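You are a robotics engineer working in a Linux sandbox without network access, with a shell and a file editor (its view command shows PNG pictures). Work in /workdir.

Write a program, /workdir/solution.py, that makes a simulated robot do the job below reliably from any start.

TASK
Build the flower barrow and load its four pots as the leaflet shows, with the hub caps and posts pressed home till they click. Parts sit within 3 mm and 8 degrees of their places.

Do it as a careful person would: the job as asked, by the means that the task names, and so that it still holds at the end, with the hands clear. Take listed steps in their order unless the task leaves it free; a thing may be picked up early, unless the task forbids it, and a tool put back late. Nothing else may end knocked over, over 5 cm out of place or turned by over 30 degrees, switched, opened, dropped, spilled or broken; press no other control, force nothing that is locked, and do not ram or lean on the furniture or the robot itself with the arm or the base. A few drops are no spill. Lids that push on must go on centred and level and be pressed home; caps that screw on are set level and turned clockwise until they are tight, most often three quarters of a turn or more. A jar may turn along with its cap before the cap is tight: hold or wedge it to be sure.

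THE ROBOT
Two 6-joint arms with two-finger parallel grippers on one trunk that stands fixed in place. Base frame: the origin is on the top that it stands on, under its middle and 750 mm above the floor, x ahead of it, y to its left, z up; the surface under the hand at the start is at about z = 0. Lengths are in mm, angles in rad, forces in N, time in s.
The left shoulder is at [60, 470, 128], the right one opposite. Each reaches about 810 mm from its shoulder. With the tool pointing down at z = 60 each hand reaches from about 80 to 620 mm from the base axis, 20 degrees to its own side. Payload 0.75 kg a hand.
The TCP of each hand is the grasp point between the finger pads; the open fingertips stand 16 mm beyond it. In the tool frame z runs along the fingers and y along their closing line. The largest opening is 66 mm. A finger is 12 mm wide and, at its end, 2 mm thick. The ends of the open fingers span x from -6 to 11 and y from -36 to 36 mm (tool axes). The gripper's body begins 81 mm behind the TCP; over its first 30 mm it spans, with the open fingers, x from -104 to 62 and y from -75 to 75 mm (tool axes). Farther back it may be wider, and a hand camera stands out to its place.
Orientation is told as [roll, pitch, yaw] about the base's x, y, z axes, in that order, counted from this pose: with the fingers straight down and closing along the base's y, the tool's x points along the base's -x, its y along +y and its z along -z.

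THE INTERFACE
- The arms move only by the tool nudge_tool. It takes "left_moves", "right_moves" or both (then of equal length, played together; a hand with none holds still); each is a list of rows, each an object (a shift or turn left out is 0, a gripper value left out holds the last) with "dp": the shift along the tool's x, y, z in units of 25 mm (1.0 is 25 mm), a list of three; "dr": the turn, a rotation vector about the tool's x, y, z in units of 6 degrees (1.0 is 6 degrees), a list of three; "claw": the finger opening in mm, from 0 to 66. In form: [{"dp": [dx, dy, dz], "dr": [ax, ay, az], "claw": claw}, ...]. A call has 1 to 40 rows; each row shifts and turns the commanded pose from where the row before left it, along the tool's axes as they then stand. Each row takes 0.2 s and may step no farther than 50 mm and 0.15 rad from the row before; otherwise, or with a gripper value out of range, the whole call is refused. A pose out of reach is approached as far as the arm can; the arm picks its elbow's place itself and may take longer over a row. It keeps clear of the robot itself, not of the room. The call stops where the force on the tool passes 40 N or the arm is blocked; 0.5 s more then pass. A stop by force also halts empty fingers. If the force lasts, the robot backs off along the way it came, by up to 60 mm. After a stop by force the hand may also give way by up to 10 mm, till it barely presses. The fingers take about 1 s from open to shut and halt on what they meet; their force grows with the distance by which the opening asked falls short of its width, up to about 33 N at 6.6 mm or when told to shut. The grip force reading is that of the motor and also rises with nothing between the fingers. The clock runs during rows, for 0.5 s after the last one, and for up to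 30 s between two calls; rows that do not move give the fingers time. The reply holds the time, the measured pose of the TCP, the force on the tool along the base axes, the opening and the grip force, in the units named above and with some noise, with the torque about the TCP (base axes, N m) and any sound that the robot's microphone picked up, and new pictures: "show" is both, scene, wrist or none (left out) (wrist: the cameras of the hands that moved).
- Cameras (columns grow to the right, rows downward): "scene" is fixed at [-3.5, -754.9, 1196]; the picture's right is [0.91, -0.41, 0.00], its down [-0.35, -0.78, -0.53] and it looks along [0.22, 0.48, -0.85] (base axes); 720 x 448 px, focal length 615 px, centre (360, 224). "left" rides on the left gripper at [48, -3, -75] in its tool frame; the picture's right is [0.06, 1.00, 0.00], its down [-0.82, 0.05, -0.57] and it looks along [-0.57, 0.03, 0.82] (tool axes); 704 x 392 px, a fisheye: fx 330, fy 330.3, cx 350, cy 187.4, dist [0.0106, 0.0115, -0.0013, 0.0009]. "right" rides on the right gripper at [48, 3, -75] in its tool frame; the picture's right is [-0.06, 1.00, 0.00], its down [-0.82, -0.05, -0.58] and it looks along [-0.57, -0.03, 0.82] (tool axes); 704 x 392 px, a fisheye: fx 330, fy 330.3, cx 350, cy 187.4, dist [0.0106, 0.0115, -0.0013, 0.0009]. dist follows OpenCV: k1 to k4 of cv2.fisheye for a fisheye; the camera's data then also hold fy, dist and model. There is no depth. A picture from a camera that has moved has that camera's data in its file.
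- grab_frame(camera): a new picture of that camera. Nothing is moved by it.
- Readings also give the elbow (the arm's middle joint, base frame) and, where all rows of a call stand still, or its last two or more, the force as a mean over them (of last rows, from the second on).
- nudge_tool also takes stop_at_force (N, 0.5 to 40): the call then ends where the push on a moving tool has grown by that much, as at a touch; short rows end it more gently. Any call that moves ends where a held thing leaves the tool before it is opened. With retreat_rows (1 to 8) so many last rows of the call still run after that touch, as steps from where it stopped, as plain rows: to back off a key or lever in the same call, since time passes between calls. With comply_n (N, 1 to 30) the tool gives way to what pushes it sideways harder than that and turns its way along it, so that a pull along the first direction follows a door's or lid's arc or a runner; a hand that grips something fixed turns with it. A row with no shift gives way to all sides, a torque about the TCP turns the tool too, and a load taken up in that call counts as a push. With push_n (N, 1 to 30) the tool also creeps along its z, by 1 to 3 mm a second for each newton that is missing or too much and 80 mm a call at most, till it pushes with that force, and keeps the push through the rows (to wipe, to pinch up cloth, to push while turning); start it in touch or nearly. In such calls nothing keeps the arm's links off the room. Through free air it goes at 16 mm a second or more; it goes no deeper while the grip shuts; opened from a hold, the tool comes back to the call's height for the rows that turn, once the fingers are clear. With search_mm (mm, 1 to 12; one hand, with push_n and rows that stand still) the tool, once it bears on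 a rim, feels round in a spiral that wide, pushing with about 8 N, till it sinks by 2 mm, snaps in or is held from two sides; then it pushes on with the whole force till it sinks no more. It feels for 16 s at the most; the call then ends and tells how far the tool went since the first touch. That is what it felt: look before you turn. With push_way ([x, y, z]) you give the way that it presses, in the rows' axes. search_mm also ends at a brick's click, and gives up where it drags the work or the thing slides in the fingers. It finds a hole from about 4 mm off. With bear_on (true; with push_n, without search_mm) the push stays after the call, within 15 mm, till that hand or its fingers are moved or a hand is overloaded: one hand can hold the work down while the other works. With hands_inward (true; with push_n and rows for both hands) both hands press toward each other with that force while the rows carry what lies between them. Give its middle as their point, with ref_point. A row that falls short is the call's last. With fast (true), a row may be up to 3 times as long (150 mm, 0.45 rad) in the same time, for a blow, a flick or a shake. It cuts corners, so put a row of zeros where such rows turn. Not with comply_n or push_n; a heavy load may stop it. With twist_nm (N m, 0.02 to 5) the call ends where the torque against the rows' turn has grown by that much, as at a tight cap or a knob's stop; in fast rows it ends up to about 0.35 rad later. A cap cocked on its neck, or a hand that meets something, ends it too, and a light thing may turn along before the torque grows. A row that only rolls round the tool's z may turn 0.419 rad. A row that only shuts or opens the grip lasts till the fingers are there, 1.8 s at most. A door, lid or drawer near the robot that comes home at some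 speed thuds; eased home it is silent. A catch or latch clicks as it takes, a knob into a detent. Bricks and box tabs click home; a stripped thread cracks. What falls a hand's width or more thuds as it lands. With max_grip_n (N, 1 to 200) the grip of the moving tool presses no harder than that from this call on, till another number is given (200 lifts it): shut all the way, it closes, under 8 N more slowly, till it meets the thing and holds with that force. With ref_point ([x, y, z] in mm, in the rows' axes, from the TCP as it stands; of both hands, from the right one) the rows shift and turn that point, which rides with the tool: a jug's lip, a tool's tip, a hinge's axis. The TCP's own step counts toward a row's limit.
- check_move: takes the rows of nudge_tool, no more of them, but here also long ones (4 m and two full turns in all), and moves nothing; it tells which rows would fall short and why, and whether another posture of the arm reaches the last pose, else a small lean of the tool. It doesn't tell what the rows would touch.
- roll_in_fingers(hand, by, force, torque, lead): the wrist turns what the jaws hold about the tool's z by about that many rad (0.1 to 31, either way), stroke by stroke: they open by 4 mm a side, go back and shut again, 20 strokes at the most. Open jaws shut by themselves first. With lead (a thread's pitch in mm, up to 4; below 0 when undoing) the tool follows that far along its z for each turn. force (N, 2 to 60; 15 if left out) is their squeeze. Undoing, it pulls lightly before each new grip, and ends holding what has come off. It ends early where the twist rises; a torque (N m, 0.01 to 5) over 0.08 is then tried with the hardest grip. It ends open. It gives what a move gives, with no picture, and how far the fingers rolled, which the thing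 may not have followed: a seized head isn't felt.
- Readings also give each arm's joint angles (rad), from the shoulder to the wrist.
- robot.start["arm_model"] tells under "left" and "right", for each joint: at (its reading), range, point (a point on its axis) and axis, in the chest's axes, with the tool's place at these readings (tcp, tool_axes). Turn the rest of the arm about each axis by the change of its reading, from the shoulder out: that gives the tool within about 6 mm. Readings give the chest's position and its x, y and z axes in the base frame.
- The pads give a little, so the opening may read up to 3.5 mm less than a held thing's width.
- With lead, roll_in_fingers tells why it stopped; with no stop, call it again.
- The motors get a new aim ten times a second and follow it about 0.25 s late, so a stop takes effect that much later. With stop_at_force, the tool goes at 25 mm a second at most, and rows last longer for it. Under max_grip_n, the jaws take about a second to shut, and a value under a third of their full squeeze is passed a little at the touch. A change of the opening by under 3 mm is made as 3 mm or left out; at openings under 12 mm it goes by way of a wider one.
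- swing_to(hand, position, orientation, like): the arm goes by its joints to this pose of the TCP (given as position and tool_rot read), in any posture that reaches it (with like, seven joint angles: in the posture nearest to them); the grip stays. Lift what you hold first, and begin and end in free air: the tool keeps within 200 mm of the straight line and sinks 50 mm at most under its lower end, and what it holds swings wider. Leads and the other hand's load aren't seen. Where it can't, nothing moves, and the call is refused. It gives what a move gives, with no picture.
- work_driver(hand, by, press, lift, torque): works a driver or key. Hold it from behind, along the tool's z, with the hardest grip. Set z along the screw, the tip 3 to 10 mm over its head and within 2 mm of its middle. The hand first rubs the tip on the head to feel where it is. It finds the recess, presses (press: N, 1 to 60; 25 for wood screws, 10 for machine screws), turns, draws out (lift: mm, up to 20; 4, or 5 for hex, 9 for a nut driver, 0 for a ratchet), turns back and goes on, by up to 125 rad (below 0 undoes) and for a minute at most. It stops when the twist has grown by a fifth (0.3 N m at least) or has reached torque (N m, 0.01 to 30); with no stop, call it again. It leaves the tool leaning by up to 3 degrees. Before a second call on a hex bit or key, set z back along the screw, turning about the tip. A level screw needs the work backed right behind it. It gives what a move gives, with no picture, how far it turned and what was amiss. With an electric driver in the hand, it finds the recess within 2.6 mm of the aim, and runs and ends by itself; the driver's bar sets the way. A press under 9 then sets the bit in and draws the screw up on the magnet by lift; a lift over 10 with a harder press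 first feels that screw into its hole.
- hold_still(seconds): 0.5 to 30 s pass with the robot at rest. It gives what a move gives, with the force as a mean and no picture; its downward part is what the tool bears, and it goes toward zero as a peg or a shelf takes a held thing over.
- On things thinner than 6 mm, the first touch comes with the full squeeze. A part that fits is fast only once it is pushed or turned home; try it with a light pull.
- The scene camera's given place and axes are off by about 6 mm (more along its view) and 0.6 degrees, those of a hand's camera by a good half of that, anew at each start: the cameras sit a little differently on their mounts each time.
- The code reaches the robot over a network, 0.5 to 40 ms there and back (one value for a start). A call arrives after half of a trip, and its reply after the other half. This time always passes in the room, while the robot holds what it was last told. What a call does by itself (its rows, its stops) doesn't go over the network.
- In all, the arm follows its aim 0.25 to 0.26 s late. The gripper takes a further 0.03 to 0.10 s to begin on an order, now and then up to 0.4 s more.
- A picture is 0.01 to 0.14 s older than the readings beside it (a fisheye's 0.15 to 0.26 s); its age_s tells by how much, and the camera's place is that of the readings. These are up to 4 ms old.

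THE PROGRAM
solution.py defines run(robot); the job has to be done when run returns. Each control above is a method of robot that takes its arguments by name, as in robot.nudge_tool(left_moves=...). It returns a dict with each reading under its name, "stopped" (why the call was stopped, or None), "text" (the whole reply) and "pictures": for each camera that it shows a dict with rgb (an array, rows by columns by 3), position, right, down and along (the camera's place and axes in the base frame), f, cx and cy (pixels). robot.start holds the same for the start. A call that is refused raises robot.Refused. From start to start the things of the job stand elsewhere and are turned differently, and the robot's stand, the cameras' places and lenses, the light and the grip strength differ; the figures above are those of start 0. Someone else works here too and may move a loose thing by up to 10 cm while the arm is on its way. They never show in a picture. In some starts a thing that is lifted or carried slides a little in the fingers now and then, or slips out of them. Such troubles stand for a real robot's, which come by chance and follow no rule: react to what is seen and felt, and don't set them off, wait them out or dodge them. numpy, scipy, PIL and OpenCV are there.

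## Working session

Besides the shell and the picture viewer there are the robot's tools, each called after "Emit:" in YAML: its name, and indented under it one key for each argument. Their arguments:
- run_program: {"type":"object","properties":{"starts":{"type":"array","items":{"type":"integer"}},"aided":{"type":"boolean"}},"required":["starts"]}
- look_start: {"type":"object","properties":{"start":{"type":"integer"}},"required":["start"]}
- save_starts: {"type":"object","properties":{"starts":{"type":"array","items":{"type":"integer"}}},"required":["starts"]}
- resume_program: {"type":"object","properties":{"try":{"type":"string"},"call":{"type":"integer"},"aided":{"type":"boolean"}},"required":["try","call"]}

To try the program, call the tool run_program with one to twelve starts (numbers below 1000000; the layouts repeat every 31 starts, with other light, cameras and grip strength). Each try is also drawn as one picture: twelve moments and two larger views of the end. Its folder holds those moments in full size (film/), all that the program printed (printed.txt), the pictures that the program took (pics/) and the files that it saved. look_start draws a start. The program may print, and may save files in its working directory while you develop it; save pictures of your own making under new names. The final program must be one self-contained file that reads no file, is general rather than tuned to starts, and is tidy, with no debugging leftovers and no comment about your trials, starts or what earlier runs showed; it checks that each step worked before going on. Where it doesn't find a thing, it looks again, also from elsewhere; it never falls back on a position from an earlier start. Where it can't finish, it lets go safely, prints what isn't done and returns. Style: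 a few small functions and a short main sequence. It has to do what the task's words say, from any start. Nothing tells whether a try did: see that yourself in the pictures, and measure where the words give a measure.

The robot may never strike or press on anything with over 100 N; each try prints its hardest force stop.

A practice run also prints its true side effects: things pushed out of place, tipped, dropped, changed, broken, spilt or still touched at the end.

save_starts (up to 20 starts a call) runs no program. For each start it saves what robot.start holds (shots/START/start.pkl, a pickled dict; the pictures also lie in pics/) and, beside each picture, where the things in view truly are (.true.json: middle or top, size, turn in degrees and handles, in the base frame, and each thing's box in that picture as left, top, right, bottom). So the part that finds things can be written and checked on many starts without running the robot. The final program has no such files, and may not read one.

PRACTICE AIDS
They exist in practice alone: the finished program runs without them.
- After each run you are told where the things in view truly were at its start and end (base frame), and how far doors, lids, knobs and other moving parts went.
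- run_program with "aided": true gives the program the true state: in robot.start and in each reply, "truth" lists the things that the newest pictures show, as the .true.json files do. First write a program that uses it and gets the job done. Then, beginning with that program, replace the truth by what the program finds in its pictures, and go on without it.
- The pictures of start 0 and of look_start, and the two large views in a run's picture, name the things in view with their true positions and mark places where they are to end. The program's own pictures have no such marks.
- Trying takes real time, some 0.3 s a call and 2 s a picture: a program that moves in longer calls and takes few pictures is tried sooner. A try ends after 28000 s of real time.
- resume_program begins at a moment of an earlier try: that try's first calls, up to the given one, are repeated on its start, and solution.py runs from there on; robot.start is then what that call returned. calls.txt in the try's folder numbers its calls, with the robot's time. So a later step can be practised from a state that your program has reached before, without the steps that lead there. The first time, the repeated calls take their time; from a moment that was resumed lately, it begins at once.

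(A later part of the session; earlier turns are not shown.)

```bash
cd /workdir; cat src/c_vision.py src/d_arm.py
```

```text
# ---------------------------------------------------------------- pictures

def sigmoid(x):
    return 1 / (1 + np.exp(-np.clip(x, -30, 30)))


def sample(image, pixels):
    pixels = pixels.astype(np.float32)
    return cv2.remap(image, pixels[..., 0], pixels[..., 1], cv2.INTER_LINEAR, borderMode=cv2.BORDER_REPLICATE)


class View:
    """A hand camera's picture, taken from a pose."""

    def __init__(self, picture, pose):
        self.rgb, self.pose = picture["rgb"].astype(np.float32), pose
        self.focal = np.array([picture["f"], picture["fy"]])
        self.centre, self.lens = np.array([picture["cx"], picture["cy"]]), picture["dist"]
        logs = np.log(cv2.GaussianBlur(self.rgb, (0, 0), 0.7) + 6)
        red, blue = logs[..., 0] - logs[..., 1], logs[..., 2] - logs[..., 1]
        self.tints = {
            GREEN: sigmoid((-red - 0.12) / 0.05) * sigmoid((0.05 - blue) / 0.05),
            PINK: sigmoid((red - 0.45) / 0.07) * sigmoid((blue + 0.12) / 0.06),
            BLUE: sigmoid((blue - red - 0.12) / 0.06) * sigmoid((blue - 0.05) / 0.04),
            DARK: sigmoid((4.3 - logs.max(2)) / 0.1),
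        }

    def bend(self, angle):
        return angle * (1 + sum(k * angle ** (2 * i + 2) for i, k in enumerate(self.lens)))

    def project(self, points):
        seen = apply(inverse(self.pose), points)
        radius = norm(seen[..., :2])[..., None] + 1e-9
        return seen[..., :2] / radius * self.bend(np.arctan2(radius, seen[..., 2:])) * self.focal + self.centre

    def rays(self, pixels):
        flat = (pixels - self.centre) / self.focal
        angle = radius = norm(flat)[..., None] + 1e-9
        for _ in range(4):
            angle = angle * radius / self.bend(angle)
        return np.concatenate([flat / radius * np.sin(angle), np.cos(angle)], -1) @ self.pose[:3, :3].T

    def shows(self, pixels):
        return ((pixels > 3) & (pixels < np.array(self.rgb.shape[1::-1]) - 4)).all(-1) & (norm(pixels - self.centre) < 335)


class Edges:
    """The edge points of a shape that a view should show, and the colours on either side of them."""

    def __init__(self, view, shape, pose, cover):
        self.view, eye = view, apply(inverse(pose), view.pose[:3, 3])
        points, tangents = shape.outline(eye)
        pixels, depth = view.project(apply(pose, points)), norm(points - eye)
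        along = view.project(apply(pose, points + tangents / 2)) - pixels
        keep = np.flatnonzero(view.shows(pixels) & (norm(along) * depth / view.focal[0] > 0.12))
        rays = unit(points[keep] - eye)
        keep = keep[(shape.cast(eye, rays, -0.25)[0] > depth[keep] - 0.5)
                    & (cover.cast(view.pose[:3, 3], rays @ pose[:3, :3].T, 0.8)[0] > depth[keep] - 1.5)]
        self.points, self.along = points[keep], unit(along[keep])
        self.across = self.along[:, ::-1] * [1, -1]
        self.sides = [shape.cast(eye, view.rays(pixels[keep] + k * self.across) @ pose[:3, :3])[1] for k in (-2, 2)]

    def pixels(self, pose):
        return self.view.project(apply(pose, self.points))

    def match(self, pose, reach):
        """Where the picture has an edge within reach of each point, and how well that suits."""
        steps, pixels = np.arange(-reach - 3, reach + 4.0), self.pixels(pose)
        lines = pixels[:, None] + steps[:, None] * self.across[:, None]
        profile = sum(sample(self.view.rgb, lines + k * self.along[:, None]) for k in (-1.2, 0, 1.2)) / 3
        rise = norm(profile[:, 2:] - profile[:, :-2])
        inner, light = rise[:, 2:-2], (profile[:, 2:-4] + profile[:, 4:-2]).mean(2) / 2
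        score = np.tanh(inner / (light + 25) / 0.3) * ((inner >= rise[:, 1:-3]) & (inner > rise[:, 3:-1]) & (inner > 5))
        for colour in set(np.concatenate(self.sides)) & set(self.view.tints):
            tint = sample(self.view.tints[colour], lines)
            tints = tint[:, :-6], tint[:, 6:]
            for i in (0, 1):
                mine = self.sides[i] == colour
                score[mine] *= tints[i][mine] * (1 - 0.85 * tints[1 - i][mine] * (self.sides[1 - i][mine, None] == 0))
        best, rows = (score * np.exp(-0.5 * (steps[3:-3] / (0.6 * reach + 0.5)) ** 2)).argmax(1), np.arange(len(score))
        a, b, c = (rise[rows, best + k] for k in (1, 2, 3))
        offset = steps[best + 3] + np.clip((a - c) / 2 / np.minimum(a - 2 * b + c, -1e-3), -0.6, 0.6)
        return pixels + offset[:, None] * self.across, score[rows, best] * (score[rows, best] > 0.08)


class Fit:
    """A shape's pose, fitted to a view's edges from a guess with a given spread (mm and degrees, in its axes)."""

    def __init__(self, view, shape, guess, spread, cover, reaches=(8, 5, 3, 2), start=None, axes=np.eye(4)):
        self.pose, self.quality, self.count = guess if start is None else start, 0.0, 0
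        prior = np.diag(1 / (np.array(spread) * ([1] * 3 + [pi / 180] * 3)) ** 2)

        def moved(six):
            return self.pose @ axes @ twist(six) @ inverse(axes)

        for stage, reach in enumerate(reaches):
            if stage % 2 == 0:
                edges = Edges(view, shape, self.pose, cover)
            if len(edges.points) < 8:
                return
            found, weights = edges.match(self.pose, reach)

            def misfit(pose):
                return ((edges.pixels(pose) - found) * edges.across).sum(1)

            errors, sizes = misfit(self.pose), [0.05] * 3 + [5e-4] * 3
            slopes = np.column_stack([(misfit(moved(d)) - errors) / d.sum() for d in np.diag(sizes)])
            for narrowing in (2, 3.5, 5, 6.5):
                scale = max(0.5, reach / narrowing)
                trust = weights / (1 + (errors / scale) ** 2) ** 1.5
                trust /= max(0.6, scale) ** 2 * max(1, trust.sum() / 60)
                self.knowledge = slopes.T @ (slopes * trust[:, None])
                pull = slopes.T @ (trust * errors) + prior @ untwist(inverse(guess @ axes) @ self.pose @ axes)
                self.pose = moved(-np.linalg.solve(self.knowledge + prior, pull))
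                errors = misfit(self.pose)
        good = (abs(errors) < 1) & (weights > 0)
        self.quality, self.count = good.mean(), good.sum()


# ---------------------------------------------------------------- the arms

DOWN = np.diag([-1.0, 1, -1, 1])
PINCH = np.array([3.5, 0, 11])
UPPER_ARM, CRANK, FOREARM, HAND, OPEN = 305.94, 0.1974, 300.0, 200.0, 66
LOWEST = np.array([-2.9, -1.7, 0.45, -2.9, 0.28, -2.95])
HIGHEST = np.array([2.9, 1.15, 3.0, 2.9, 2.12, 2.95])
STIFFNESS = np.array([300.0, 300, 300, 140, 140, 100])
HAND_BALLS = np.array(
    [(x, y, -93, 20) for x in (-12, 12) for y in np.linspace(-66, 66, 7)]
    + [(x, y, z, 20) for x, z in ((-96, -114), (-74, -126), (-46, -128)) for y in (-12, 12)]
    + [(51, 0, -86, 19), (32, 0, -92, 12), (-8, 0, -124, 36), (0, 0, -160, 42), (0, 0, -200, 48)], float)


def grip(pinch, tilt=0.0):
    """The tool's pose that pinches at this point along y; with a tilt it comes from -x, camera low."""
    return shift(*pinch) @ spin("y", -tilt) @ DOWN @ shift(*-PINCH)


def hand_balls(opening):
    """Balls (x, y, z, radius) that cover the hand with a little to spare."""
    balls = [HAND_BALLS]
    for side, depth in product(SIDES, (15.5, 10, 3, -6, -17, -30, -45, -62)):
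        a, b, c, d = np.array(finger_section(depth, opening, side))
        corners = [a, b, c, d] + [(a + b) / 2, (c + d) / 2, (b + d) / 2] * (depth < 0)
        balls.append(np.c_[corners, np.full(len(corners), 1.5 + (15.5 - depth) / 20)])
    return np.vstack(balls)


def move_balls(pose, balls):
    moved = balls.copy()
    moved[:, :3] = apply(pose, balls[:, :3])
    return moved


def comfort(joints):
    """How far the joints are from the ends of their useful ranges."""
    return -1.0 if joints is None else min((joints - LOWEST).min(), (HIGHEST - joints).min())


class Arm:
    """One arm. Its joints and pose are the true ones: the readings plus the calibrated offsets."""

    parent = None

    def __init__(self, robot, name):
        self.robot, self.name, self.side = robot, name, 1 if name == "right" else -1
        self.shoulder = np.array([60, -470 * self.side, 128.0])
        self.offsets, self.learnt = np.zeros(6), np.zeros((2, 6))
        self.mount = shift(48, 3 * self.side, -75) @ spin("z", 3.35 * self.side) @ spin("y", -35.06) @ spin("z", 90)
        self.aim, self.claw, self.sounds = None, OPEN, ""
        self.read(robot.start)

    def links(self, joints):
        """The elbow's place and the tool's pose."""
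        q = joints * [self.side, 1, 1, self.side, 1, self.side]
        elbow = shift(*self.shoulder) @ turn("z", q[0]) @ turn("y", q[1]) @ shift(60, 0, 300)
        wrist = elbow @ turn("y", q[2]) @ shift(z=FOREARM) @ turn("z", q[3]) @ turn("y", q[4])
        return elbow[:3, 3], wrist @ turn("z", q[5]) @ shift(z=HAND)

    def forward(self, joints):
        return self.links(joints)[1]

    def backward(self, pose):
        """The joint angles for a tool pose, or None if it is too far."""
        x, y, z = pose[:3, 3] - HAND * pose[:3, 2] - self.shoulder
        far = hypot(x, y, z)
        if not 60 < far < UPPER_ARM + FOREARM - 0.5:
            return None
        waist = atan2(y, x)
        shoulder = atan2(hypot(x, y), z) - acos((UPPER_ARM ** 2 + far ** 2 - FOREARM ** 2) / (2 * UPPER_ARM * far)) - CRANK
        elbow = pi - acos((UPPER_ARM ** 2 + FOREARM ** 2 - far ** 2) / (2 * UPPER_ARM * FOREARM)) + CRANK
        rest = turn("y", -shoulder - elbow) @ turn("z", -waist) @ pose
        return np.array([self.side * waist, shoulder, elbow, self.side * atan2(rest[1, 2], rest[0, 2]),
                         acos(max(-1, min(1, rest[2, 2]))), self.side * atan2(rest[2, 1], -rest[2, 0])])

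    def jacobian(self, joints):
        """The tool's shift and turn, in its own axes, for each joint's turn."""
        back = inverse(self.forward(joints))
        return np.column_stack([untwist(back @ self.forward(joints + d)) * 1e4 for d in np.eye(6) * 1e-4])

    def balls(self, joints, hand):
        """Balls that cover the forearm and, given in the tool's axes, the hand and its load."""
        elbow, tool = self.links(joints)
        wrist = tool[:3, 3] - HAND * tool[:3, 2]
        forearm = wrist + np.outer(np.linspace(0.15, 1, 6), elbow - wrist)
        return np.vstack([move_balls(tool, hand), np.c_[forearm, [48, 42, 38, 38, 42, 55]]])

    def read(self, reply):
        roll, pitch, yaw = reply[self.name + "_tool_rot"]
        self.told = shift(*reply[self.name + "_position"]) @ turn("z", yaw) @ turn("y", pitch) @ turn("x", roll) @ DOWN
        self.raw = np.delete(reply[self.name + "_joint angles"], 2)
        finer = self.backward(self.told)
        if finer is not None and abs(finer - self.raw).max() < 0.02:
            self.raw = finer
        self.width = reply[self.name + "_grip_width"]
        self.force = np.array(reply.get(self.name + "_mean force", reply[self.name + "_force"]))
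        self.sounds += reply["text"].lower()

    @property
    def joints(self):
        return self.raw + self.offsets

    @property
    def pose(self):
        return self.forward(self.joints)

    def slack(self, joints):
        """How far the aim has to lead each joint against its friction, when it turns down and when up."""
        elbow, tool = self.links(joints)
        load = 0.0083 * norm((elbow - self.shoulder)[:2]) + 0.0132 * norm((tool[:3, 3] - HAND * tool[:3, 2] - self.shoulder)[:2])
        return self.learnt + np.array([[-3, -12 - 4.2 * load, -14, -3, -4, -3], [3, -2, 2, 3, 3, 3]]) / 1000

    def anchor(self):
        """Gives the arm an aim that is known: the pose that it has."""
        rot = self.told @ DOWN
        angles = [atan2(rot[2, 1], rot[2, 2]), atan2(-rot[2, 0], hypot(rot[0, 0], rot[1, 0])), heading(rot)]
        self.aim = self.told
        self.read(self.robot.swing_to(hand=self.name, position=self.aim[:3, 3].tolist(), orientation=angles))

    def send(self, aims, rest=2, **options):
        """Plays rows through these aims for the motors, then rests."""
        rows = []
        for aim in aims:
            step = untwist(inverse(self.aim) @ aim)
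            count = int(max(norm(step[:3]) / 48, norm(step[3:]) / 0.145)) + 1
            for _ in range(count):
                rows.append({"dp": (step[:3] / count / 25).tolist(), "dr": (np.degrees(step[3:]) / count / 6).tolist()})
                self.aim = self.aim @ twist(step / count)
                step[:3] = step[:3] @ twist(step / count)[:3, :3]
        rows += [{} for _ in range(rest)]
        for first in range(0, len(rows), 40):
            reply = self.robot.nudge_tool(**{self.name + "_moves": rows[first:first + 40]}, **options)
            self.read(reply)
            if reply["stopped"]:
                self.aim = self.told
                raise Trouble(f"the {self.name} arm was {reply['stopped']}")
        return reply

    def follow(self, path, free=True, force=None, **options):
        """Leads the joints through a path, making up for their friction; in free air it learns that friction."""
        aims, before = [], self.joints
        for joints in path:
            down, up = self.slack(joints)
            way = np.clip((joints - before) / 0.0006, -1, 1)
            lead = (up + down) / 2 + way * (up - down) / 2 - self.offsets
            if not aims:
                aims.append(self.forward(before + (lead if force is None else lead + self.strain(joints, force))))
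            aims.append(self.forward(joints + (lead if force is None else lead + self.strain(joints, force))))
            before = joints
        reply = self.send(aims, **options)
        if free:
            miss = np.clip(before - self.joints, -0.012, 0.012)
            self.learnt += miss * np.array([0.45 - 0.2 * way, 0.45 + 0.2 * way])
        return reply

    def strain(self, joints, force):
        """How far the aim has to lead the joints to press with this force at the pinch."""
        push = force @ self.forward(joints)[:3, :3]
        return self.jacobian(joints).T @ np.concatenate([push, np.cross(PINCH, push)]) / 1000 / STIFFNESS

    def line(self, goal, step=12.0):
        """The joints along the straight way to a pose."""
        start = self.pose
        change = untwist(inverse(start) @ goal)
        count = int(max(norm(change[:3]) / step, norm(change[3:]) / 0.08)) + 1
        path = [self.backward(start @ twist(change * (i + 1) / count)) for i in range(count)]
        if min(map(comfort, path)) < -0.07 or abs(np.diff([self.joints] + path, axis=0)).max() > 0.5:
            raise Trouble(f"the {self.name} arm can't go straight to its goal")
        return path

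    def slide(self, goal, step=12.0, **options):
        return self.follow(self.line(goal, step), **options)

    def settle(self, goal, tolerance=1.0, points=(PINCH,), tries=6):
        """Goes to a pose in free air and corrects till these points of the tool are near enough to their places."""
        for _ in range(tries):
            if norm(apply(self.pose, points) - apply(goal, points)).max() < tolerance:
                return
            self.slide(goal)

    def set_claw(self, opening, **options):
        self.claw = opening
        rows = [{"claw": float(opening)}, {}, {}]
        self.read(self.robot.nudge_tool(**{self.name + "_moves": rows}, **options))

    def look(self):
        picture = self.send([], show="wrist")["pictures"][self.name]
        return View(picture, self.pose @ self.mount)
```

```bash
cd /workdir; cat src/e_things.py src/f_seeing.py
```

```text
# ---------------------------------------------------------------- the things

ROUND = [spin("z", a) for a in range(0, 360, 15)]
EITHER_WAY = [np.eye(4), spin("z", 180)]


class Kind:
    """What parts of one sort have in common.

    bulk: rough boxes (x, y and z ranges) or upright cylinders (radius, z range) to keep clear of
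    holds: the ways to hold it, as (tool pose in its axes, width there, drawback)
    spins: the turns that leave it looking the same
    pegs: the points that must meet their holes, and depth: how far these go in
    """

    def __init__(self, draw, step, bulk, holds=(), spins=EITHER_WAY, pegs=(), depth=0, spare=14, spare_holds=()):
        self.shape, self.holds, self.spins = Shape(step), holds, spins
        self.pegs, self.depth, self.spare = np.array(pegs, float), depth, spare
        self.spare_holds = list(spare_holds)
        draw(self.shape)
        self.bulk, skin = [], Shape(11)
        for *across, zs in bulk:
            ranges = np.array([*across, zs] if len(across) == 2 else [(-across[0], across[0])] * 2 + [zs], float)
            self.bulk.append((shift(*ranges.mean(1)), np.diff(ranges).ravel() / 2, len(across) == 1))
            if len(across) == 2:
                skin.box(*ranges)
            else:
                for z in np.linspace(*zs, 2 + (zs[1] - zs[0]) // 15):
                    skin.ring(z * Z, Z, across[0])
        self.balls = np.c_[skin.points, np.zeros(len(skin.points))]


def holds(pinch, width, tilts, best=0, base=np.eye(4)):
    return [(base @ grip(pinch, tilt), width, abs(tilt - best) / 5) for tilt in tilts]


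LEANS = (0, 12, -12, 24, -24, 35)
BODY = Kind(body_shape, 3, [((-120, 120), (-40, 40), (0, 54)), ((-63, -47), (-69, 69), (22, 38)), ((120, 162), (-32, 32), (44, 53))],
            [(s @ hold, *rest) for s in (spin('z', 90), spin('z', -90)) for hold, *rest in holds((0, 0, 53.5), 20, LEANS[:5])], [np.eye(4)], spare=20)
BLOCK = Kind(block_shape, 4, [((-85, 85), (-100, 100), (0, 20))])
LEAFLET = Kind(leaflet_shape, 8, [((27 * i, 193), (-210, 210), (0, 53 * i + 53)) for i in range(5)])
STAND = Kind(lambda s: None, 9, [(48, (0, 110)), ((-250, 15), (-28, 28), (0, 600))]
             + [((-170, 175), (470 * k - 115, 470 * k + 115), (0, 40)) for k in SIDES]
             + [((0, 120), (470 * k - 60, 470 * k + 60), (0, 170)) for k in SIDES])
WHEEL = Kind(wheel_shape, 2.5, [(29, (-4, 4))], holds((0, 0, 20), 8, [0], base=spin("x", 90)),
             ROUND + [spin("x", 180) @ s for s in ROUND], [(0, 0, 0)], 17)
CAP = Kind(cap_shape, 1.5, [(9, (0, 16))], holds((0, 0, 9.5), 18, (54, 50, 46, -42, -38), 54), ROUND, [(0, 0, 0)], 9, 18,
           holds((0, 0, 8.5), 18, LEANS))
POT = Kind(pot_shape, 2.5, [(21.5, (0, 50))], holds((0, 0, 30), 42.5, LEANS), ROUND, [(0, 0, 0)], 6)
RAIL = Kind(rail_shape, 3, [((-85, 85), (-3, 3), (-8, 25))], holds((0, 0, 17), 6, LEANS[:5]), pegs=[(65, 0, -8), (-65, 0, -8)], depth=8)
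POST = Kind(post_shape, 2.5, [(6, (-8, 116))], holds((0, 0, 66), 12, LEANS), ROUND, [(0, 0, -8)], 8, 18)
AWNING = Kind(awning_shape, 3, [((-122, 122), (-30, 30), (0, 23))], holds((0, 0, 9), 59, LEANS[:5]), pegs=[(108, 0, 12), (-108, 0, 12)], depth=11)
SIGN = Kind(sign_shape, 2, [((-35, 35), (-2, 2), (-9, 24))], holds((0, 0, 15), 4, LEANS), pegs=[(10, 0, -9), (-10, 0, -9)], depth=9)


class Thing:
    """A thing with its pose relative to what carries it: another thing, a hand or (None) the table."""

    def __init__(self, name, kind, local, parent=None):
        self.name, self.kind, self.local, self.parent = name, kind, local, parent

    @property
    def pose(self):
        return self.local if self.parent is None else self.parent.pose @ self.local

    def put(self, pose, parent):
        self.local, self.parent = pose if parent is None else inverse(parent.pose) @ pose, parent

    def rides_on(self, carrier):
        return self is carrier or self.parent is carrier or isinstance(self.parent, Thing) and self.parent.rides_on(carrier)


class Room:
    """What an arm has to keep clear of: the table, these things, and the balls that cover the other arm."""

    def __init__(self, things, others=np.zeros((0, 4))):
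        bulk = [(thing.pose @ box, half, round_) for thing in things for box, half, round_ in thing.kind.bulk]
        self.frames = np.array([inverse(box)[:3] for box, _, _ in bulk]).reshape(-1, 3, 4)
        self.halves = np.array([half for _, half, _ in bulk]).reshape(-1, 3)
        self.rounds, self.others = np.array([round_ for _, _, round_ in bulk], bool), others

    def gap(self, balls, fine=False, table=True):
        """The least clearance; if fine, that of small balls counts for more, as fingertips may go near."""
        middle = balls[:, :3].mean(0)
        reach = norm(balls[:, :3] - middle).max() + 70
        near = norm(np.maximum(abs(self.frames @ np.append(middle, 1)) - self.halves, 0)) < reach
        gaps = balls[:, 2] if table else np.full(len(balls), 99.0)
        if near.any():
            local = abs(self.frames[near, :, :3] @ balls[:, :3].T + self.frames[near, :, 3:])
            rounds = self.rounds[near]
            local[rounds, 0], local[rounds, 1] = np.hypot(local[rounds, 0], local[rounds, 1]), 0
            out = local - self.halves[near, :, None]
            gaps = np.minimum(gaps, (np.sqrt((np.maximum(out, 0) ** 2).sum(1)) + np.minimum(out.max(1), 0)).min(0))
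        others = self.others[norm(self.others[:, :3] - middle) < reach + 55]
        if len(others):
            gaps = np.minimum(gaps, (cdist(balls[:, :3], others[:, :3]) - others[:, 3] - 6).min(1))
        gaps = gaps - balls[:, 3]
        return (gaps / np.clip(balls[:, 3] / 6, 0.25, 1)).min() if fine else gaps.min()


class Cell:
    """The two arms and all that is known of the table."""

    def __init__(self, robot):
        self.left, self.right = self.arms = Arm(robot, "left"), Arm(robot, "right")
        self.things = [Thing("stand", STAND, np.eye(4))]
        self.dice = np.random.default_rng(0)

    def __getitem__(self, name):
        return next((thing for thing in self.things if thing.name == name), None)

    def other(self, arm):
        return self.left if arm is self.right else self.right

    def riders(self, carrier):
        return [thing for thing in self.things if thing.rides_on(carrier)]

    def laden_hand(self, arm):
        back = inverse(arm.pose)
        return np.vstack([hand_balls(arm.width)] + [move_balls(back @ t.pose, t.kind.balls) for t in self.riders(arm)])

    def room(self, arm, without=(), alone=False):
        other = self.other(arm)
        things = [t for t in self.things if t not in without and not t.rides_on(arm)]
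        return Room(things) if alone else Room(things, other.balls(other.joints, hand_balls(other.width)))

    def cover(self, thing, viewer):
        """Everything that may hide a thing from a hand's camera."""
        cover = Shape()
        for other in self.things:
            if other is not thing and apart(other.pose, thing.pose) < 400:
                cover.include(other.kind.shape, other.pose)
        for arm in self.arms:
            cover.include(fingers_shape(arm.width), arm.pose)
            if arm is not viewer:
                for *centre, radius in HAND_BALLS:
                    cover.solid(centre @ arm.pose[:3, :3].T + arm.pose[:3, 3] + radius * np.vstack([np.eye(3), -np.eye(3)]) * 1.3)
        return cover

    def fit(self, arm, view, thing, spread, reaches=(8, 5, 3, 2), guess=None):
        return Fit(view, thing.kind.shape, thing.pose if guess is None else guess, spread, self.cover(thing, arm), reaches)

    def route(self, arm, goal):
        """Joint angles that lead to the goal, clear of everything."""
        room, hand, start = self.room(arm), self.laden_hand(arm), arm.joints
        ends = [(arm.forward(q), room.gap(arm.balls(q, hand))) for q in (start, goal)]

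        def clear(joints):
            pose = arm.forward(joints)
            needed = min([14] + [gap - 1.5 + 0.15 * apart(pose, end) for end, gap in ends])
            return room.gap(arm.balls(joints, hand)) > needed

        def detours():
            yield []
            for height in (110, 160, 210, 260, 320):
                yield [raised(arm, start, height), raised(arm, goal, height)]
            for _ in range(60):
                height = self.dice.uniform(200, 340)
                middle = (start + goal) / 2 + self.dice.normal(0, 0.35, 6) - [0, 0.4, 0, 0, 0, 0]
                yield [raised(arm, start, height), np.clip(middle, LOWEST, HIGHEST), raised(arm, goal, height)][self.dice.integers(2):]

        for detour in detours():
            path = between(arm, [start, *detour, goal])
            if all(clear(path[i]) for i in self.dice.permutation(len(path))):
                return path
        raise Trouble(f"the {arm.name} arm finds no clear way")

    def travel(self, arm, goal):
        joints = arm.backward(goal)
        if comfort(joints) < -0.05:
            raise Trouble(f"the {arm.name} arm can't reach its goal")
        arm.follow(self.route(arm, joints))

    def park(self, arm):
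        rest = shift(250, -420 * arm.side, 290) @ DOWN
        if apart(arm.pose, rest) > 40:
            self.travel(arm, rest)


def raised(arm, joints, height):
    """The joints with the tool lifted to this height, drawn in as far as the reach demands."""
    pose = arm.forward(joints)
    inward = unit((arm.shoulder - pose[:3, 3]) * [1, 1, 0])
    for draw in range(0, 160, 10):
        lifted = arm.backward(shift(*draw * inward + max(0, height - pose[2, 3]) * Z) @ pose)
        if comfort(lifted) >= min(0, comfort(joints)) and abs(lifted - joints).max() < 1.6:
            return lifted
    return joints


def between(arm, corners):
    """Short steps from corner to corner, with a pause at each."""
    path = []
    for a, b in zip(corners, corners[1:]):
        count = int(max(apart(arm.forward(a), arm.forward(b)) / 24, abs(b - a).max() / 0.1)) + 1
        path += [a + (b - a) * (i + 1) / count for i in range(count)] + [b]
    return path[:-1]


# ---------------------------------------------------------------- looking

LOOSE = (6, 6, 1.5, 0.6, 0.6, 4)
NUDGED = (2, 2, 0.7, 0.3, 0.3, 1)
STEADY = (0.6, 0.6, 0.6, 0.25, 0.25, 0.25)


def calibrate_mount(arm):
    """Finds where the camera truly sits, from the open fingers in its picture."""
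    view = arm.look()
    fit = Fit(view, fingers_shape(arm.width), arm.pose, (6, 6, 6, 0.2, 0.2, 0.2), Shape(), (30, 22, 16, 12, 8, 5, 3, 2, 2))
    arm.mount = inverse(fit.pose) @ view.pose


def vantage(target, distance, course, tilt, side=0.0):
    """The tool's pose from which the camera has a target in the free part of its picture."""
    return shift(*target) @ spin("z", course) @ spin("y", -tilt) @ spin("x", side) @ DOWN @ shift(0.34 * distance - 48, 0, 75 - 0.94 * distance)


def search(cell, arm, view, thing, spread, doubt):
    """The best fit of a thing that may be this far from where it is expected."""
    cover, guess = cell.cover(thing, arm), thing.pose
    pace = 0.05 * apart(view.pose, guess)
    steps = np.arange(-(doubt // pace), doubt // pace + 1) * pace
    fits = [Fit(view, thing.kind.shape, guess, spread, cover, (12, 8, 5, 3), shift(x, y) @ guess) for x, y in product(steps, steps)]
    return Fit(view, thing.kind.shape, guess, spread, cover, (3, 2), max(fits, key=lambda fit: fit.quality * fit.count).pose)


def solve_offsets(cell, sightings):
    """The joint offsets, and the body's place, that best explain how the body was seen."""
    body = cell["body"]

    def misfit(x):
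        back = inverse(shift(x[12], x[13]) @ body.pose @ turn("z", x[14] / 100))
        errors = [untwist(back @ arm.forward(raw + x[:12].reshape(2, 6)[cell.arms.index(arm)] / 100) @ arm.mount @ seen)
                  * [1.4, 1.4, 1.4, 130, 200, 250] for arm, raw, seen in sightings]
        return np.concatenate(errors + [x[:12] / np.tile([2.5, 1.2, 1.2, 4, 3, 4], 2)])

    x = least_squares(misfit, np.concatenate([arm.offsets * 100 for arm in cell.arms] + [np.zeros(3)]), loss="soft_l1").x
    cell.left.offsets, cell.right.offsets = x[:12].reshape(2, 6) / 100
    body.local = shift(x[12], x[13]) @ body.pose @ turn("z", x[14] / 100)


def calibrate_joints(cell):
    """Each hand looks at the body from several sides; the readings are corrected till the views agree."""
    body, sightings = cell["body"], []
    for arm in cell.arms:
        room, hand = cell.room(arm), hand_balls(OPEN)
        poses = [vantage(apply(body.pose, (0, 0, 50)), *cell.dice.uniform((230, -180, -35, -18), (300, 180, 35, 18))) for _ in range(300)]
        choice = [q for q in map(arm.backward, poses) if comfort(q) > 0.15 and room.gap(arm.balls(q, hand)) > 45]
        visited = [arm.joints]
        for _ in range(12):
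            seen = sum(s[0] is arm for s in sightings)
            if seen == 6:
                break
            visited.append(max(choice, key=lambda q: norm((q - visited) * [1, 1, 1, 1.5, 1, 0.5]).min()))
            cell.travel(arm, arm.forward(visited[-1]))
            view = arm.look()
            fit = search(cell, arm, view, body, (30, 30, 12, 3, 3, 5), 30 if seen < 2 else 15)
            if fit.quality > 0.6 and fit.count > 120:
                sightings.append((arm, arm.raw, inverse(view.pose) @ fit.pose))
                solve_offsets(cell, sightings)
        cell.park(arm)
```

```bash
cd /workdir; cat src/g_skills.py src/h_plans.py src/i_main.py
```

```text
# ---------------------------------------------------------------- handling

def backed_off(tool, share=1.0):
    return shift(z=22 * share) @ tool @ shift(z=-28 * share)


def ease(cell, arm, room, poses, opening):
    """How well the hand can take these poses, by clearance and by joint range; below 0 it can't."""
    joints = [arm.backward(pose) for pose in poses]
    room_to_move = min(map(comfort, joints))
    if room_to_move < 0 or abs(np.diff(joints, axis=0)).max(initial=0) > 0.7:
        return -1.0
    hand, gap = hand_balls(opening), 14.0
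    for q in joints:
        balls = arm.balls(q, hand)
        gap = min(gap, room.gap(balls, fine=True, table=False))
        if gap < 0 or (balls[:, 2] < balls[:, 3] - 1).any():
            return -1.0
    return gap + 30 * min(room_to_move, 0.45) + 4 * -poses[0][2, 2]


def opening_for(kind, width):
    return min(OPEN, width + kind.spare)


def best_take(cell, arm, part, hold, width, room=None):
    """(ease, spin) of the best way to pick a part up with this hold."""
    room = room or cell.room(arm, cell.riders(part), alone=True)
    tools = [(part.pose @ s @ hold, s) for s in part.kind.spins]
    return max([(ease(cell, arm, room, [tool, backed_off(tool)], opening_for(part.kind, width)), s)
                for tool, s in tools if tool[2, 2] < -0.4] + [(-1.0, None)], key=lambda way: way[0])


def put_poses(kind, place, hold):
    """The tool's poses with the part in its place, before it, and after letting go."""
    tool = place @ hold
    return [tool, shift(*place[:3, 2] * (kind.depth + 8) + 40 * Z) @ tool, backed_off(tool)]


def best_put(cell, arm, kind, place, hold, width, room, enough=99):
    """(ease, spin) of the best way to put a part in its place with this hold."""
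    best = (-1.0, None)
    for s in kind.spins:
        if (place @ s @ hold)[2, 2] < -0.4 and best[0] < enough:
            score = ease(cell, arm, room, put_poses(kind, place @ s, hold), min(OPEN, width + 7))
            best = max(best, (score, s), key=lambda way: way[0])
    return best


def pick_up(cell, arm, part, hold, width):
    """Takes a part with the tool at this pose in the part's axes, and lifts it."""
    if arm.claw != OPEN:
        arm.set_claw(OPEN)
    cell.travel(arm, backed_off(part.pose @ hold, 1.3))
    sight_part(cell, arm, part)
    if opening_for(part.kind, width) < OPEN:
        arm.set_claw(opening_for(part.kind, width))
    arm.settle(backed_off(part.pose @ hold, 0.45), 1.5, tries=3)
    arm.settle(part.pose @ hold, 1.2, tries=4)
    arm.set_claw(0)
    if not width - 5 < arm.width < width + 3 or arm.width < 0.5:
        raise Trouble(f"the fingers didn't close on the {part.name}")
    part.put(part.pose, arm)
    part.local = shift(y=-apply(part.local, apply(hold, PINCH))[1]) @ part.local
    arm.slide(shift(z=12) @ arm.pose, 4, free=False, rest=0)
    arm.slide(shift(z=25) @ arm.pose)


def sight_part(cell, arm, part):
    view = arm.look()
    if part.parent:
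        fit = search(cell, arm, view, part.parent, NUDGED, 0)
        part.parent.put(fit.pose, None)
    fit = search(cell, arm, view, part, (3, 3, 0.7, 1, 1, 1), 0)
    part.put(fit.pose, part.parent)


def sight_load(cell, arm, view, part):
    """Corrects how a part lies in the fingers."""
    pivot = shift(*PINCH)
    shape = Shape()
    spread = (1.5, 0.4, 1.5, 1.5, 4, 1)
    fit = Fit(view, part.kind.shape, part.pose, spread, cell.cover(part, arm), (8, 5, 3, 2), axes=inverse(part.local) @ pivot)
    part.put(fit.pose, arm)
    return fit


def sight_base(cell, arm, view, base, spread):
    fit = cell.fit(arm, view, base, spread)
    if fit.quality > 0.4:
        root = base
        while root.parent:
            root = root.parent
        root.local = fit.pose @ inverse(base.pose) @ root.pose
    return fit


def insert(cell, arm, part, base, seat):
    """Brings a held part's pegs or holes into their mates, feeling around where they don't go in at once."""
    kind = part.kind

    def tool(out, aside=(0, 0), up=0.0):
        return shift(z=up) @ base.pose @ seat @ shift(*aside, out) @ inverse(part.local)

    def offset():
        return apply(inverse(base.pose @ seat) @ part.pose, kind.pegs) - kind.pegs

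    view = arm.look()
    sight_base(cell, arm, view, base, LOOSE)
    sight_load(cell, arm, view, part)
    for attempt in range(8):
        arm.settle(tool(kind.depth + 4), 1.5, apply(part.local, kind.pegs), 3)
        view = arm.look()
        sight_base(cell, arm, view, base, NUDGED if attempt else STEADY)
        sight_load(cell, arm, view, part)
        arm.settle(tool(kind.depth + 2), 0.8, apply(part.local, kind.pegs))
        arm.slide(tool(kind.depth - 5), 3, free=False)
        view = arm.look()
        sight_base(cell, arm, view, base, NUDGED)
        sight_load(cell, arm, view, part)
        if offset()[:, 2].max() < kind.depth - 3:
            arm.slide(tool(-1), 3, free=False)
            return
    raise Trouble(f"the {part.name} didn't go in")


def let_go(cell, arm, part, parent):
    part.put(part.pose, parent)
    arm.set_claw(min(OPEN, arm.width + 9))
    arm.slide(backed_off(arm.pose, 0.5), 6, free=False, rest=0)
    arm.slide(backed_off(arm.pose, 0.8))


# ---------------------------------------------------------------- making room

class Job:
    """A part, its seat on the base, and where the other hand may hold the barrow down meanwhile."""

    def __init__(self, name, seat, base="body", steady_at=()):
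        self.name, self.seat, self.base, self.steady_at = name, seat, base, steady_at


def on_axle(side, out):
    return shift(-55, side * out, 30) @ spin("x", -90 * side)


AWNING_SEAT = shift(z=147)
OVER_AXLE = ((-50, 0), (-50, 22), (-50, -22))
HANDLE_END = ((108, 0), (104, 26), (104, -26))
JOBS = [Job("wheel 1", on_axle(1, 56.3)), Job("wheel 2", on_axle(-1, 56.3)),
        Job("cap 1", on_axle(1, 60.8), steady_at=OVER_AXLE), Job("cap 2", on_axle(-1, 60.8), steady_at=OVER_AXLE),
        Job("white pot", shift(-75, 0, 48)), Job("blue pot", shift(-25, 0, 48)),
        Job("yellow pot", shift(25, 0, 48)), Job("purple pot", shift(75, 0, 48)),
        Job("rail 1", shift(0, -32, 54)), Job("rail 2", shift(0, 32, 54)),
        Job("post 1", shift(-108, 0, 54), steady_at=HANDLE_END), Job("post 2", shift(108, 0, 54)),
        Job("awning", AWNING_SEAT), Job("sign", shift(z=23), base="awning")]
BARROW = Kind(lambda s: None, 9, [((-122, 122), (-40, 40), (0, 170)), ((-84, -26), (-78, 78), (0, 59)), ((120, 162), (-32, 32), (0, 53))])


def hand_at(arm, tools, opening):
    """The balls that an arm fills at these tool poses."""
    return np.vstack([arm.balls(arm.backward(tool), hand_balls(opening)) for tool in tools])


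def best_steadying(cell, arm, spots, body_pose, things, busy):
    """(ease, tool pose) of the best way to press on the deck at one of these spots, clear of the busy hand."""
    room = Room(things, busy)
    tools = [body_pose @ shift(x, y, 58.5 + abs(tilt) / 20) @ s @ grip((0, 0, 0), tilt)
             for (x, y), s, tilt in product(spots, ROUND[::2], (0, 15, -15, 30, -30))]
    return max(((ease(cell, arm, room, [tool, backed_off(tool)], 0), tool) for tool in tools), key=lambda way: way[0])


def rate_spot(cell, spot, jobs, takers, things):
    """How well the jobs can be done with the body at this spot, and the balls that the hands then fill."""
    room, scores, filled = Room(things), [], []
    for job in jobs:
        kind = cell[job.name].kind
        place = spot @ (AWNING_SEAT @ job.seat if job.base == "awning" else job.seat)
        best = (-1.0,)
        for arm, hold, width in takers[job.name]:
            score, s = best_put(cell, arm, kind, place, hold, width, room, enough=27)
            best = max(best, (score, arm, s, hold, width), key=lambda way: way[0])
            if score > 25:
                break
        if best[0] < 4:
            return -99, None
        score, arm, s, hold, width = best
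        filled.append(hand_at(arm, put_poses(kind, place @ s, hold), width))
        if job.steady_at:
            score = min(score, best_steadying(cell, cell.other(arm), job.steady_at[:1], spot, things, filled[-1])[0])
        scores.append(score)
    return (min(scores) + np.mean(scores) / 2 if min(scores) >= 4 else -99), np.vstack(filled)


def takers_of(cell, part):
    """The arms and holds with which a part can be picked up, loose things apart; the right arm's if there are none."""
    fixed = Room([t for t in cell.things if t.kind in (STAND, LEAFLET)])
    ways = [(arm, hold, width) for hold, width, _ in part.kind.holds for arm in cell.arms]
    return [way for way in ways if best_take(cell, way[0], part, *way[1:], fixed)[0] > 3] or ways[1::2]


def in_the_way(things, spot):
    barrow = Room([Thing("barrow", BARROW, spot)])
    return [t for t in things if barrow.gap(move_balls(t.pose, t.kind.balls), table=False) < (45 if t.kind is AWNING else 20)]


def make_room(cell, jobs):
    """Stands the body where these jobs can be done, after clearing that spot."""
    body = cell["body"]
    things = [t for t in cell.things if not t.rides_on(body)]
    takers = {job.name: takers_of(cell, cell[job.name]) for job in jobs}
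    spots = [shift(x, y) @ spin("z", a) for x, y, a in product(range(170, 320, 20), range(-110, 71, 20), range(0, 360, 15))]
    spots.sort(key=lambda spot: norm((spot[:2, 3] - [230, 0]) * [1, 1.3]) + 90 * abs(spot[1, 0]))
    rated = []
    for spot in [level(body.pose)] + spots:
        blocking = in_the_way([t for t in things if t.parent is None and apart(t.pose, spot) < 450], spot)
        if all(t.kind in (CAP, POT, AWNING) for t in blocking):
            score, filled = rate_spot(cell, spot, jobs, takers, [t for t in things if t not in blocking])
            if score > 0:
                rated.append((score - 4 * len(blocking) + 6 * (apart(spot, body.pose) < 0.01), spot, blocking, filled))
        if len(rated) >= 30:
            break
    if not rated:
        raise Trouble("there is no room to work on the barrow")
    _, spot, blocking, filled = max(rated, key=lambda entry: entry[0])
    for thing in sorted(blocking, key=lambda t: t.kind is AWNING):
        set_aside(cell, thing, spot, filled)
    if apart(spot, body.pose) > 3 or abs(heading(inverse(spot) @ body.pose)) > 0.02:
        carry(cell, body, [spot])


def set_aside(cell, thing, barrow_at, filled):
    """Moves a loose thing to a free spot that the right hand can reach."""
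    room = Room([t for t in cell.things if t is not thing and t.kind is not BODY] + [Thing("barrow", BARROW, barrow_at), cell["body"]], filled)
    turns = range(0, 180, 30) if thing.kind is AWNING else [0]
    spots = [shift(x, y) @ spin("z", a) for x, y, a in product(range(120, 500, 25), range(-440, 20, 25), turns)]
    spots = [(min(60, room.gap(move_balls(spot, thing.kind.balls), table=False)) - apart(spot, shift(280, -260)) / 12, spot) for spot in spots]
    spots.sort(key=lambda entry: -entry[0])
    carry(cell, thing, [spot for _, spot in spots if room.gap(move_balls(spot, thing.kind.balls), table=False) > 25])


def carry(cell, thing, spots):
    """Picks a thing up and stands it on the first of these spots that can be reached."""
    takes = [(*best_take(cell, arm, thing, hold, width), arm, hold, width, drawback)
             for arm in cell.arms for hold, width, drawback in thing.kind.holds + thing.kind.spare_holds]
    for spot in spots:
        ways = []
        for take, s, arm, hold, width, drawback in takes:
            if take >= 0:
                put, t = best_put(cell, arm, thing.kind, spot, hold, width, cell.room(arm, cell.riders(thing), alone=True))
                if put >= 0:
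                    ways.append((min(take, put) - drawback, arm, s @ hold, width, t @ inverse(s)))
        if ways:
            _, arm, hold, width, spun = max(ways, key=lambda way: way[0])
            cell.park(cell.other(arm))
            pick_up(cell, arm, thing, hold, width)
            return set_down(cell, arm, thing, spot @ spun)
    raise Trouble(f"the {thing.name} can't be moved")


def set_down(cell, arm, thing, spot):
    def tool(height):
        return shift(z=height) @ spot @ inverse(thing.local)

    cell.travel(arm, tool(22))
    arm.settle(tool(6), 2, tries=2)
    arm.slide(tool(-1.5), 3, free=False)
    let_go(cell, arm, thing, None)
    thing.local = level(thing.pose)


# ---------------------------------------------------------------- building

def plan_job(cell, job):
    """The arm, its hold, the width there, the part's seat, and the other hand's pose on the deck."""
    part, base = cell[job.name], cell[job.base]
    ways = []
    for arm, (hold, width, drawback) in product(cell.arms, part.kind.holds):
        take, s = best_take(cell, arm, part, hold, width)
        if take >= 0:
            put, t = best_put(cell, arm, part.kind, base.pose @ job.seat, hold, width, cell.room(arm, [part], alone=True))
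            if put >= 0:
                ways.append((min(take, put) + put / 4 - drawback, arm, s, hold, width, t))
    for _, arm, s, hold, width, t in sorted(ways, key=lambda way: -way[0]):
        steadying = None
        if job.steady_at:
            busy = hand_at(arm, put_poses(part.kind, base.pose @ job.seat @ t, hold), width + 7)
            score, steadying = best_steadying(cell, cell.other(arm), job.steady_at, base.pose, [x for x in cell.things if x not in (base, part)], busy)
            if score < 0:
                continue
            steadying = inverse(base.pose) @ steadying
        return arm, s @ hold, width, job.seat @ t @ inverse(s), steadying
    return None


def steady(cell, arm, hold, force):
    """Presses on the deck with shut fingertips."""
    body = cell["body"]
    cell.travel(arm, backed_off(body.pose @ hold, 1.5))
    sight_base(cell, arm, arm.look(), body, LOOSE)
    arm.set_claw(0)
    arm.settle(shift(z=8) @ body.pose @ hold, 2, tries=3)
    arm.slide(body.pose @ hold, 3, free=False, rest=0)
    arm.slide(body.pose @ hold, free=False, force=-force * Z)


def do_job(cell, job):
    part, base = cell[job.name], cell[job.base]
    plan = plan_job(cell, job)
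    if plan is None and part.kind in (CAP, POT, AWNING):
        set_aside(cell, part, cell["body"].pose, np.zeros((0, 4)))
        plan = plan_job(cell, job)
    if plan is None:
        raise Trouble(f"there is no way to fit the {job.name}")
    arm, hold, width, seat, steadying = plan
    helper = cell.other(arm)
    cell.park(helper)
    pick_up(cell, arm, part, hold, width)
    cell.travel(arm, shift(z=40) @ base.pose @ seat @ shift(z=part.kind.depth + 8) @ inverse(part.local))
    if steadying is not None:
        steady(cell, helper, steadying, 15)
    insert(cell, arm, part, base, seat)
    if part.kind in (CAP, POST):
        press_home(cell, arm, part, base, seat)
    let_go(cell, arm, part, base)
    part.local = seat
    if steadying is not None:
        helper.slide(backed_off(helper.pose), free=False)
        helper.set_claw(OPEN)


def press_home(cell, arm, part, base, seat):
    place = base.pose @ seat
    arm.sounds = ""
    for force in (6, 12, 18, 24, 30):
        arm.slide(place @ inverse(part.local), free=False, force=-force * place[:3, 2])
        if "click" in arm.sounds:
            break
    arm.slide(arm.pose, free=False)


def build(cell):
    for i, job in enumerate(JOBS):
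        if i in (0, 3):
            make_room(cell, JOBS[:3] if i == 0 else JOBS[3:])
        do_job(cell, job)
    for arm in cell.arms:
        cell.park(arm)
```

```bash
cd /workdir; cat dev/world.py dev/dry.py dev/base.py; cat tab.py
```

```text
import json,pickle,numpy as np
import barrow as B
LEAF={7:(551,22,-90),12:(560,95,-92),17:(571,-14,-90),27:(492,41,-87),14:(555,-52,-91)}
def truth_of(s):
    out={}
    for s2 in (s%31,s%31+31):
      for c in ['scene','left','right']:
        try: ts=json.load(open(f'/workdir/shots/{s2}/pics/000_{c}.true.json'))['things']
        except FileNotFoundError: continue
        for t in ts: out[(t['name'],tuple(t['centre']))]=t
    return list(out.values())
def layout_of(robot):
    b=[t for t in robot.start['truth'] if t['name']=='barrow body'][0]
    for s in range(31):
        if any(t['name']==b['name'] and np.allclose(t['centre'],b['centre'],atol=1.5) and abs(t['yaw']-b['yaw'])<2 for t in truth_of(s)): return s
def P(t,dx=0): return B.shift(*t['centre'][:2])@B.spin('z',t['yaw'])@B.shift(dx)
def populate(cell,s):
    ts=truth_of(s); f=lambda n:[t for t in ts if t['name']==n]; add=lambda *a:cell.things.append(B.Thing(*a))
    add('body',B.BODY,P(f('barrow body')[0],-21))
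    if f('drilled block'): M=P(f('drilled block')[0])
    else: M=P(f('shop sign')[0])@B.shift(-52,-25)
    add('block',B.BLOCK,M); blk=cell['block']
    for n,k,L in (('wheel 1',B.WHEEL,B.shift(46,78,37)@B.spin('x',90)),('wheel 2',B.WHEEL,B.shift(-40,78,37)@B.spin('x',90)),('rail 1',B.RAIL,B.shift(0,-75,20)),('rail 2',B.RAIL,B.shift(0,-30,20)),
        ('post 1',B.POST,B.shift(0,25,20)),('post 2',B.POST,B.shift(-55,25,20)),('sign',B.SIGN,B.shift(52,25,20))): add(n,k,L,blk)
    add('awning',B.AWNING,P(f('striped awning')[0]))
    for i,t in enumerate(f('hub cap')): add(f'cap {i+1}',B.CAP,P(t))
    for c in ('white','blue','yellow','purple'): add(c+' pot',B.POT,P(f(c+' flower pot')[0]))
    if s in LEAF: x,y,a=LEAF[s]
    else:
        xs=[B.apply(t.pose,t.kind.balls[:,:3]) for t in cell.things[1:]]; xs=np.vstack(xs); x,y,a=max(492,xs[abs(xs[:,1])<215][:,0].max()+110),0,-90
    add('leaflet',B.LEAFLET,B.shift(x,y)@B.spin('z',a+90)@B.shift(-96))
import os; os.environ['OMP_NUM_THREADS']='1'; os.environ['OPENBLAS_NUM_THREADS']='1'
import sys,time,pickle,numpy as np,traceback
import barrow as B, world
class R: pass
def follow(s,path,**k):
    s.raw=path[-1].copy(); s.calls+=1; s.rows+=len(path)
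def set_claw(s,w,**k): s.claw=w; s.width=w or s.expect
B.Arm.follow=follow; B.Arm.set_claw=set_claw; B.Arm.look=lambda s:None; B.Arm.calls=0; B.Arm.rows=0; B.Arm.expect=0
for n in ('sight_part','sight_load','sight_base'): setattr(B,n,lambda *a,**k:None)
_p=B.pick_up
def pick(cell,arm,part,hold,width):
    arm.expect=width; out.append(arm.name[0].upper()+':'+part.name.replace(' ','')); _p(cell,arm,part,hold,width); arm.expect=0
B.pick_up=pick
_s=B.set_down
def sd(cell,arm,t,spot): out.append('->(%d,%d,%d)'%(*spot[:2,3],np.degrees(B.heading(spot)))); _s(cell,arm,t,spot)
B.set_down=sd
for s in ([int(a) for a in sys.argv[1:]] or range(31)):
    r=R(); r.start=pickle.load(open(f'/workdir/shots/{s}/start.pkl','rb')); cell=B.Cell(r); world.populate(cell,s); out=[]; t=time.time()
    try:
        for a in cell.arms: cell.park(a)
        B.build(cell); res='OK'
    except B.Trouble as e: res='FAIL '+str(e)+' @'+'>'.join(f.name for f in traceback.extract_tb(e.__traceback__)[2:])
    print(s,'%.0fs'%(time.time()-t),res,' '.join(o for i,o in enumerate(out) if o[0]=='-' or (i+1<len(out) and out[i+1][0]=='-') or o[0]=='L' and o[2:5] not in('whe','rai','pos','sig') or i==len(out)-1),flush=True)
import numpy as np, cv2, pickle, time
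from scipy.spatial.transform import Rotation as Rot
R0=np.diag([-1.,1,-1])
rad=np.radians
def rot(r): return Rot.from_euler('xyz',r).as_matrix()@R0
def rv(v): return Rot.from_rotvec(v).as_matrix()
def logR(R): return Rot.from_matrix(R).as_rotvec()
def Rz(a): return rv([0,0,a])
def Ry(a): return rv([0,a,0])
def Rx(a): return rv([a,0,0])
def T(R=np.eye(3),p=(0,0,0)):
    M=np.eye(4);M[:3,:3]=R;M[:3,3]=p;return M
def toolR(yaw,tilt=0,side=0):
    "yaw: heading of the tool's -x (deg); tilt>0: fingers point toward the heading (camera low)"
    return Rz(rad(yaw))@Ry(-rad(tilt))@Rx(rad(side))@R0
LIM=np.array([[-3.054,3.054],[-1.815,1.221],[0.035,3.106],[-3.054,3.054],[-1.83,2.199],[-3.054,3.054]])
UP,OFF,FORE,HAND=305.94,0.1974,300.,200.
def fk(h,q):
    s=-1 if h=='left' else 1
    R=Rz(s*q[0])@Ry(q[1]); p=np.array([60,-s*470,128.])+R@np.array([60,0,300.])
    R=R@Ry(q[2]); p=p+R@[0,0,FORE]
    R=R@Rz(s*q[3])@Ry(q[4])@Rz(s*q[5])
    return T(R,p+R[:,2]*HAND)
def ik(h,p,R):
    s=-1 if h=='left' else 1
    w=np.array(p)-R[:,2]*HAND-[60,-s*470,128.]
    a=np.arctan2(w[1],w[0]); r=np.hypot(w[0],w[1]); d=np.linalg.norm(w)
    if d>UP+FORE-1: return None
    q2=np.arctan2(r,w[2])-np.arccos((UP**2+d*d-FORE**2)/(2*UP*d))-OFF
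    q3=np.pi-np.arccos((UP**2+FORE**2-d*d)/(2*UP*FORE))+OFF
    M=(Rz(a)@Ry(q2+q3)).T@R
    e=Rot.from_matrix(M).as_euler('ZYZ')
    return np.array([s*a,q2,q3,s*e[0],e[1],s*e[2]])
def reach(h,p,R):
    q=ik(h,p,R)
    return q is not None and (q>LIM[:,0]+.03).all() and (q<LIM[:,1]-.03).all()
LOG=[]
class Arm:
    def __init__(s,robot,h):
        s.r=robot;s.h=h;s.upd(robot.start)
    def upd(s,o):
        s.o=o;s.p=np.array(o[s.h+'_position']);s.R=rot(o[s.h+'_tool_rot']);s.q=np.delete(o[s.h+'_joint angles'],2)
    def rows(s,rows,**k):
        o=s.r.nudge_tool(**{s.h+'_moves':rows},**k);s.upd(o);return o
    def go(s,p,R=None,claw=None,step=25,pad=0,quiet=True,**k):
        p=np.array(p,float)
        if R is None: R=s.R
        v=logR(s.R.T@R)
        n=int(max(1,np.ceil(np.linalg.norm(p-s.p)/step),np.ceil(np.linalg.norm(v)/0.12)))
        rows=[];Rc=s.R.copy();d=(p-s.p)/n
        for i in range(n):
            row={'dp':list(Rc.T@d/25),'dr':list(np.degrees(v/n)/6)}
            if claw is not None: row['claw']=claw
            rows.append(row);Rc=Rc@rv(v/n)
        o=s.rows(rows+[{}]*pad,**k)
        e=s.p-p
        if not quiet or o['stopped'] or np.linalg.norm(e)>15: print(s.h,'cmd',p.round(1),'err',e.round(1),np.degrees(logR(s.R@R.T)).round(2),o['stopped'],o[s.h+'_force'],o['t'])
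        return o
    def snap(s,name=''):
        o=s.rows([{}],show='wrist')
        pic=o['pictures'][s.h]
        LOG.append(dict(name=name,h=s.h,pic=pic,q=s.q,p=s.p,R=s.R,w=o[s.h+'_grip_width'],truth=o.get('truth'),t=o['t']))
        return pic
def dump():
    pickle.dump(LOG,open('log.pkl','wb'))
def things(robot,name): return [t for t in robot.start['truth'] if name in t['name']]
class CArm(Arm):
    "tracks the commanded pose"
    def __init__(s,robot,h):
        super().__init__(robot,h); s.cp=s.p.copy(); s.cR=s.R.copy()
    def go(s,p,R=None,claw=None,step=25,pad=0,**k):
        p=np.array(p,float)
        if R is None: R=s.cR
        v=logR(s.cR.T@R)
        n=int(max(1,np.ceil(np.linalg.norm(p-s.cp)/step),np.ceil(np.linalg.norm(v)/0.12)))
        rows=[];Rc=s.cR.copy();d=(p-s.cp)/n
        for i in range(n):
            row={'dp':list(Rc.T@d/25),'dr':list(np.degrees(v/n)/6)}
            if claw is not None: row['claw']=claw
            rows.append(row);Rc=Rc@rv(v/n)
        o=s.rows(rows+[{}]*pad,**k);s.cp=p;s.cR=R
        if o['stopped']: print('STOP',o['stopped'])
        return o
    def err(s): return '%s %s'%((s.p-s.cp).round(1),np.degrees(logR(s.R@s.cR.T)).round(1))
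def watchdog(sec):
    import threading,os,sys,_thread
    def bark():
        print('WATCHDOG',flush=True); _thread.interrupt_main(); time.sleep(20); os._exit(3)
    t=threading.Timer(sec,bark); t.daemon=True; t.start(); return t
def jac(h,q):
    M=fk(h,q); J=np.zeros((6,6))
    for i in range(6):
        N=fk(h,q+1e-5*np.eye(6)[i]); J[:,i]=np.r_[N[:3,3]-M[:3,3],logR(N[:3,:3]@M[:3,:3].T)]/1e-5
    return J
import json
for s in range(34):
    T={}
    seen=set()
    for c in ['scene','left','right']:
        for t in json.load(open(f'shots/{s}/pics/000_{c}.true.json'))['things']:
            k=(t['name'],tuple(t['centre']))
            if k in seen: continue
            seen.add(k)
            T.setdefault(t['name'],[]).append(t)
    def f(n): return ' '.join('(%d,%d,%d°)'%(t['centre'][0],t['centre'][1],t['yaw']) for t in T.get(n,[]))
    def g(n): return ' '.join('(%d,%d)'%(t['centre'][0],t['centre'][1]) for t in T.get(n,[]))
    print(s,'body',f('barrow body'),'blk',f('drilled block'),'awn',f('striped awning'),'caps',g('hub cap'),'pots',*[g(c+' flower pot') for c in ['white','blue','yellow','purple']], [n for n in T if n not in ['barrow body','drilled block','striped awning','hub cap','pink wheel','picket rail','shop sign','awning post'] and 'flower pot' not in n], [n for n in T if 'flower pot' in n and n.split()[0] not in ['white','blue','yellow','purple']])
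```

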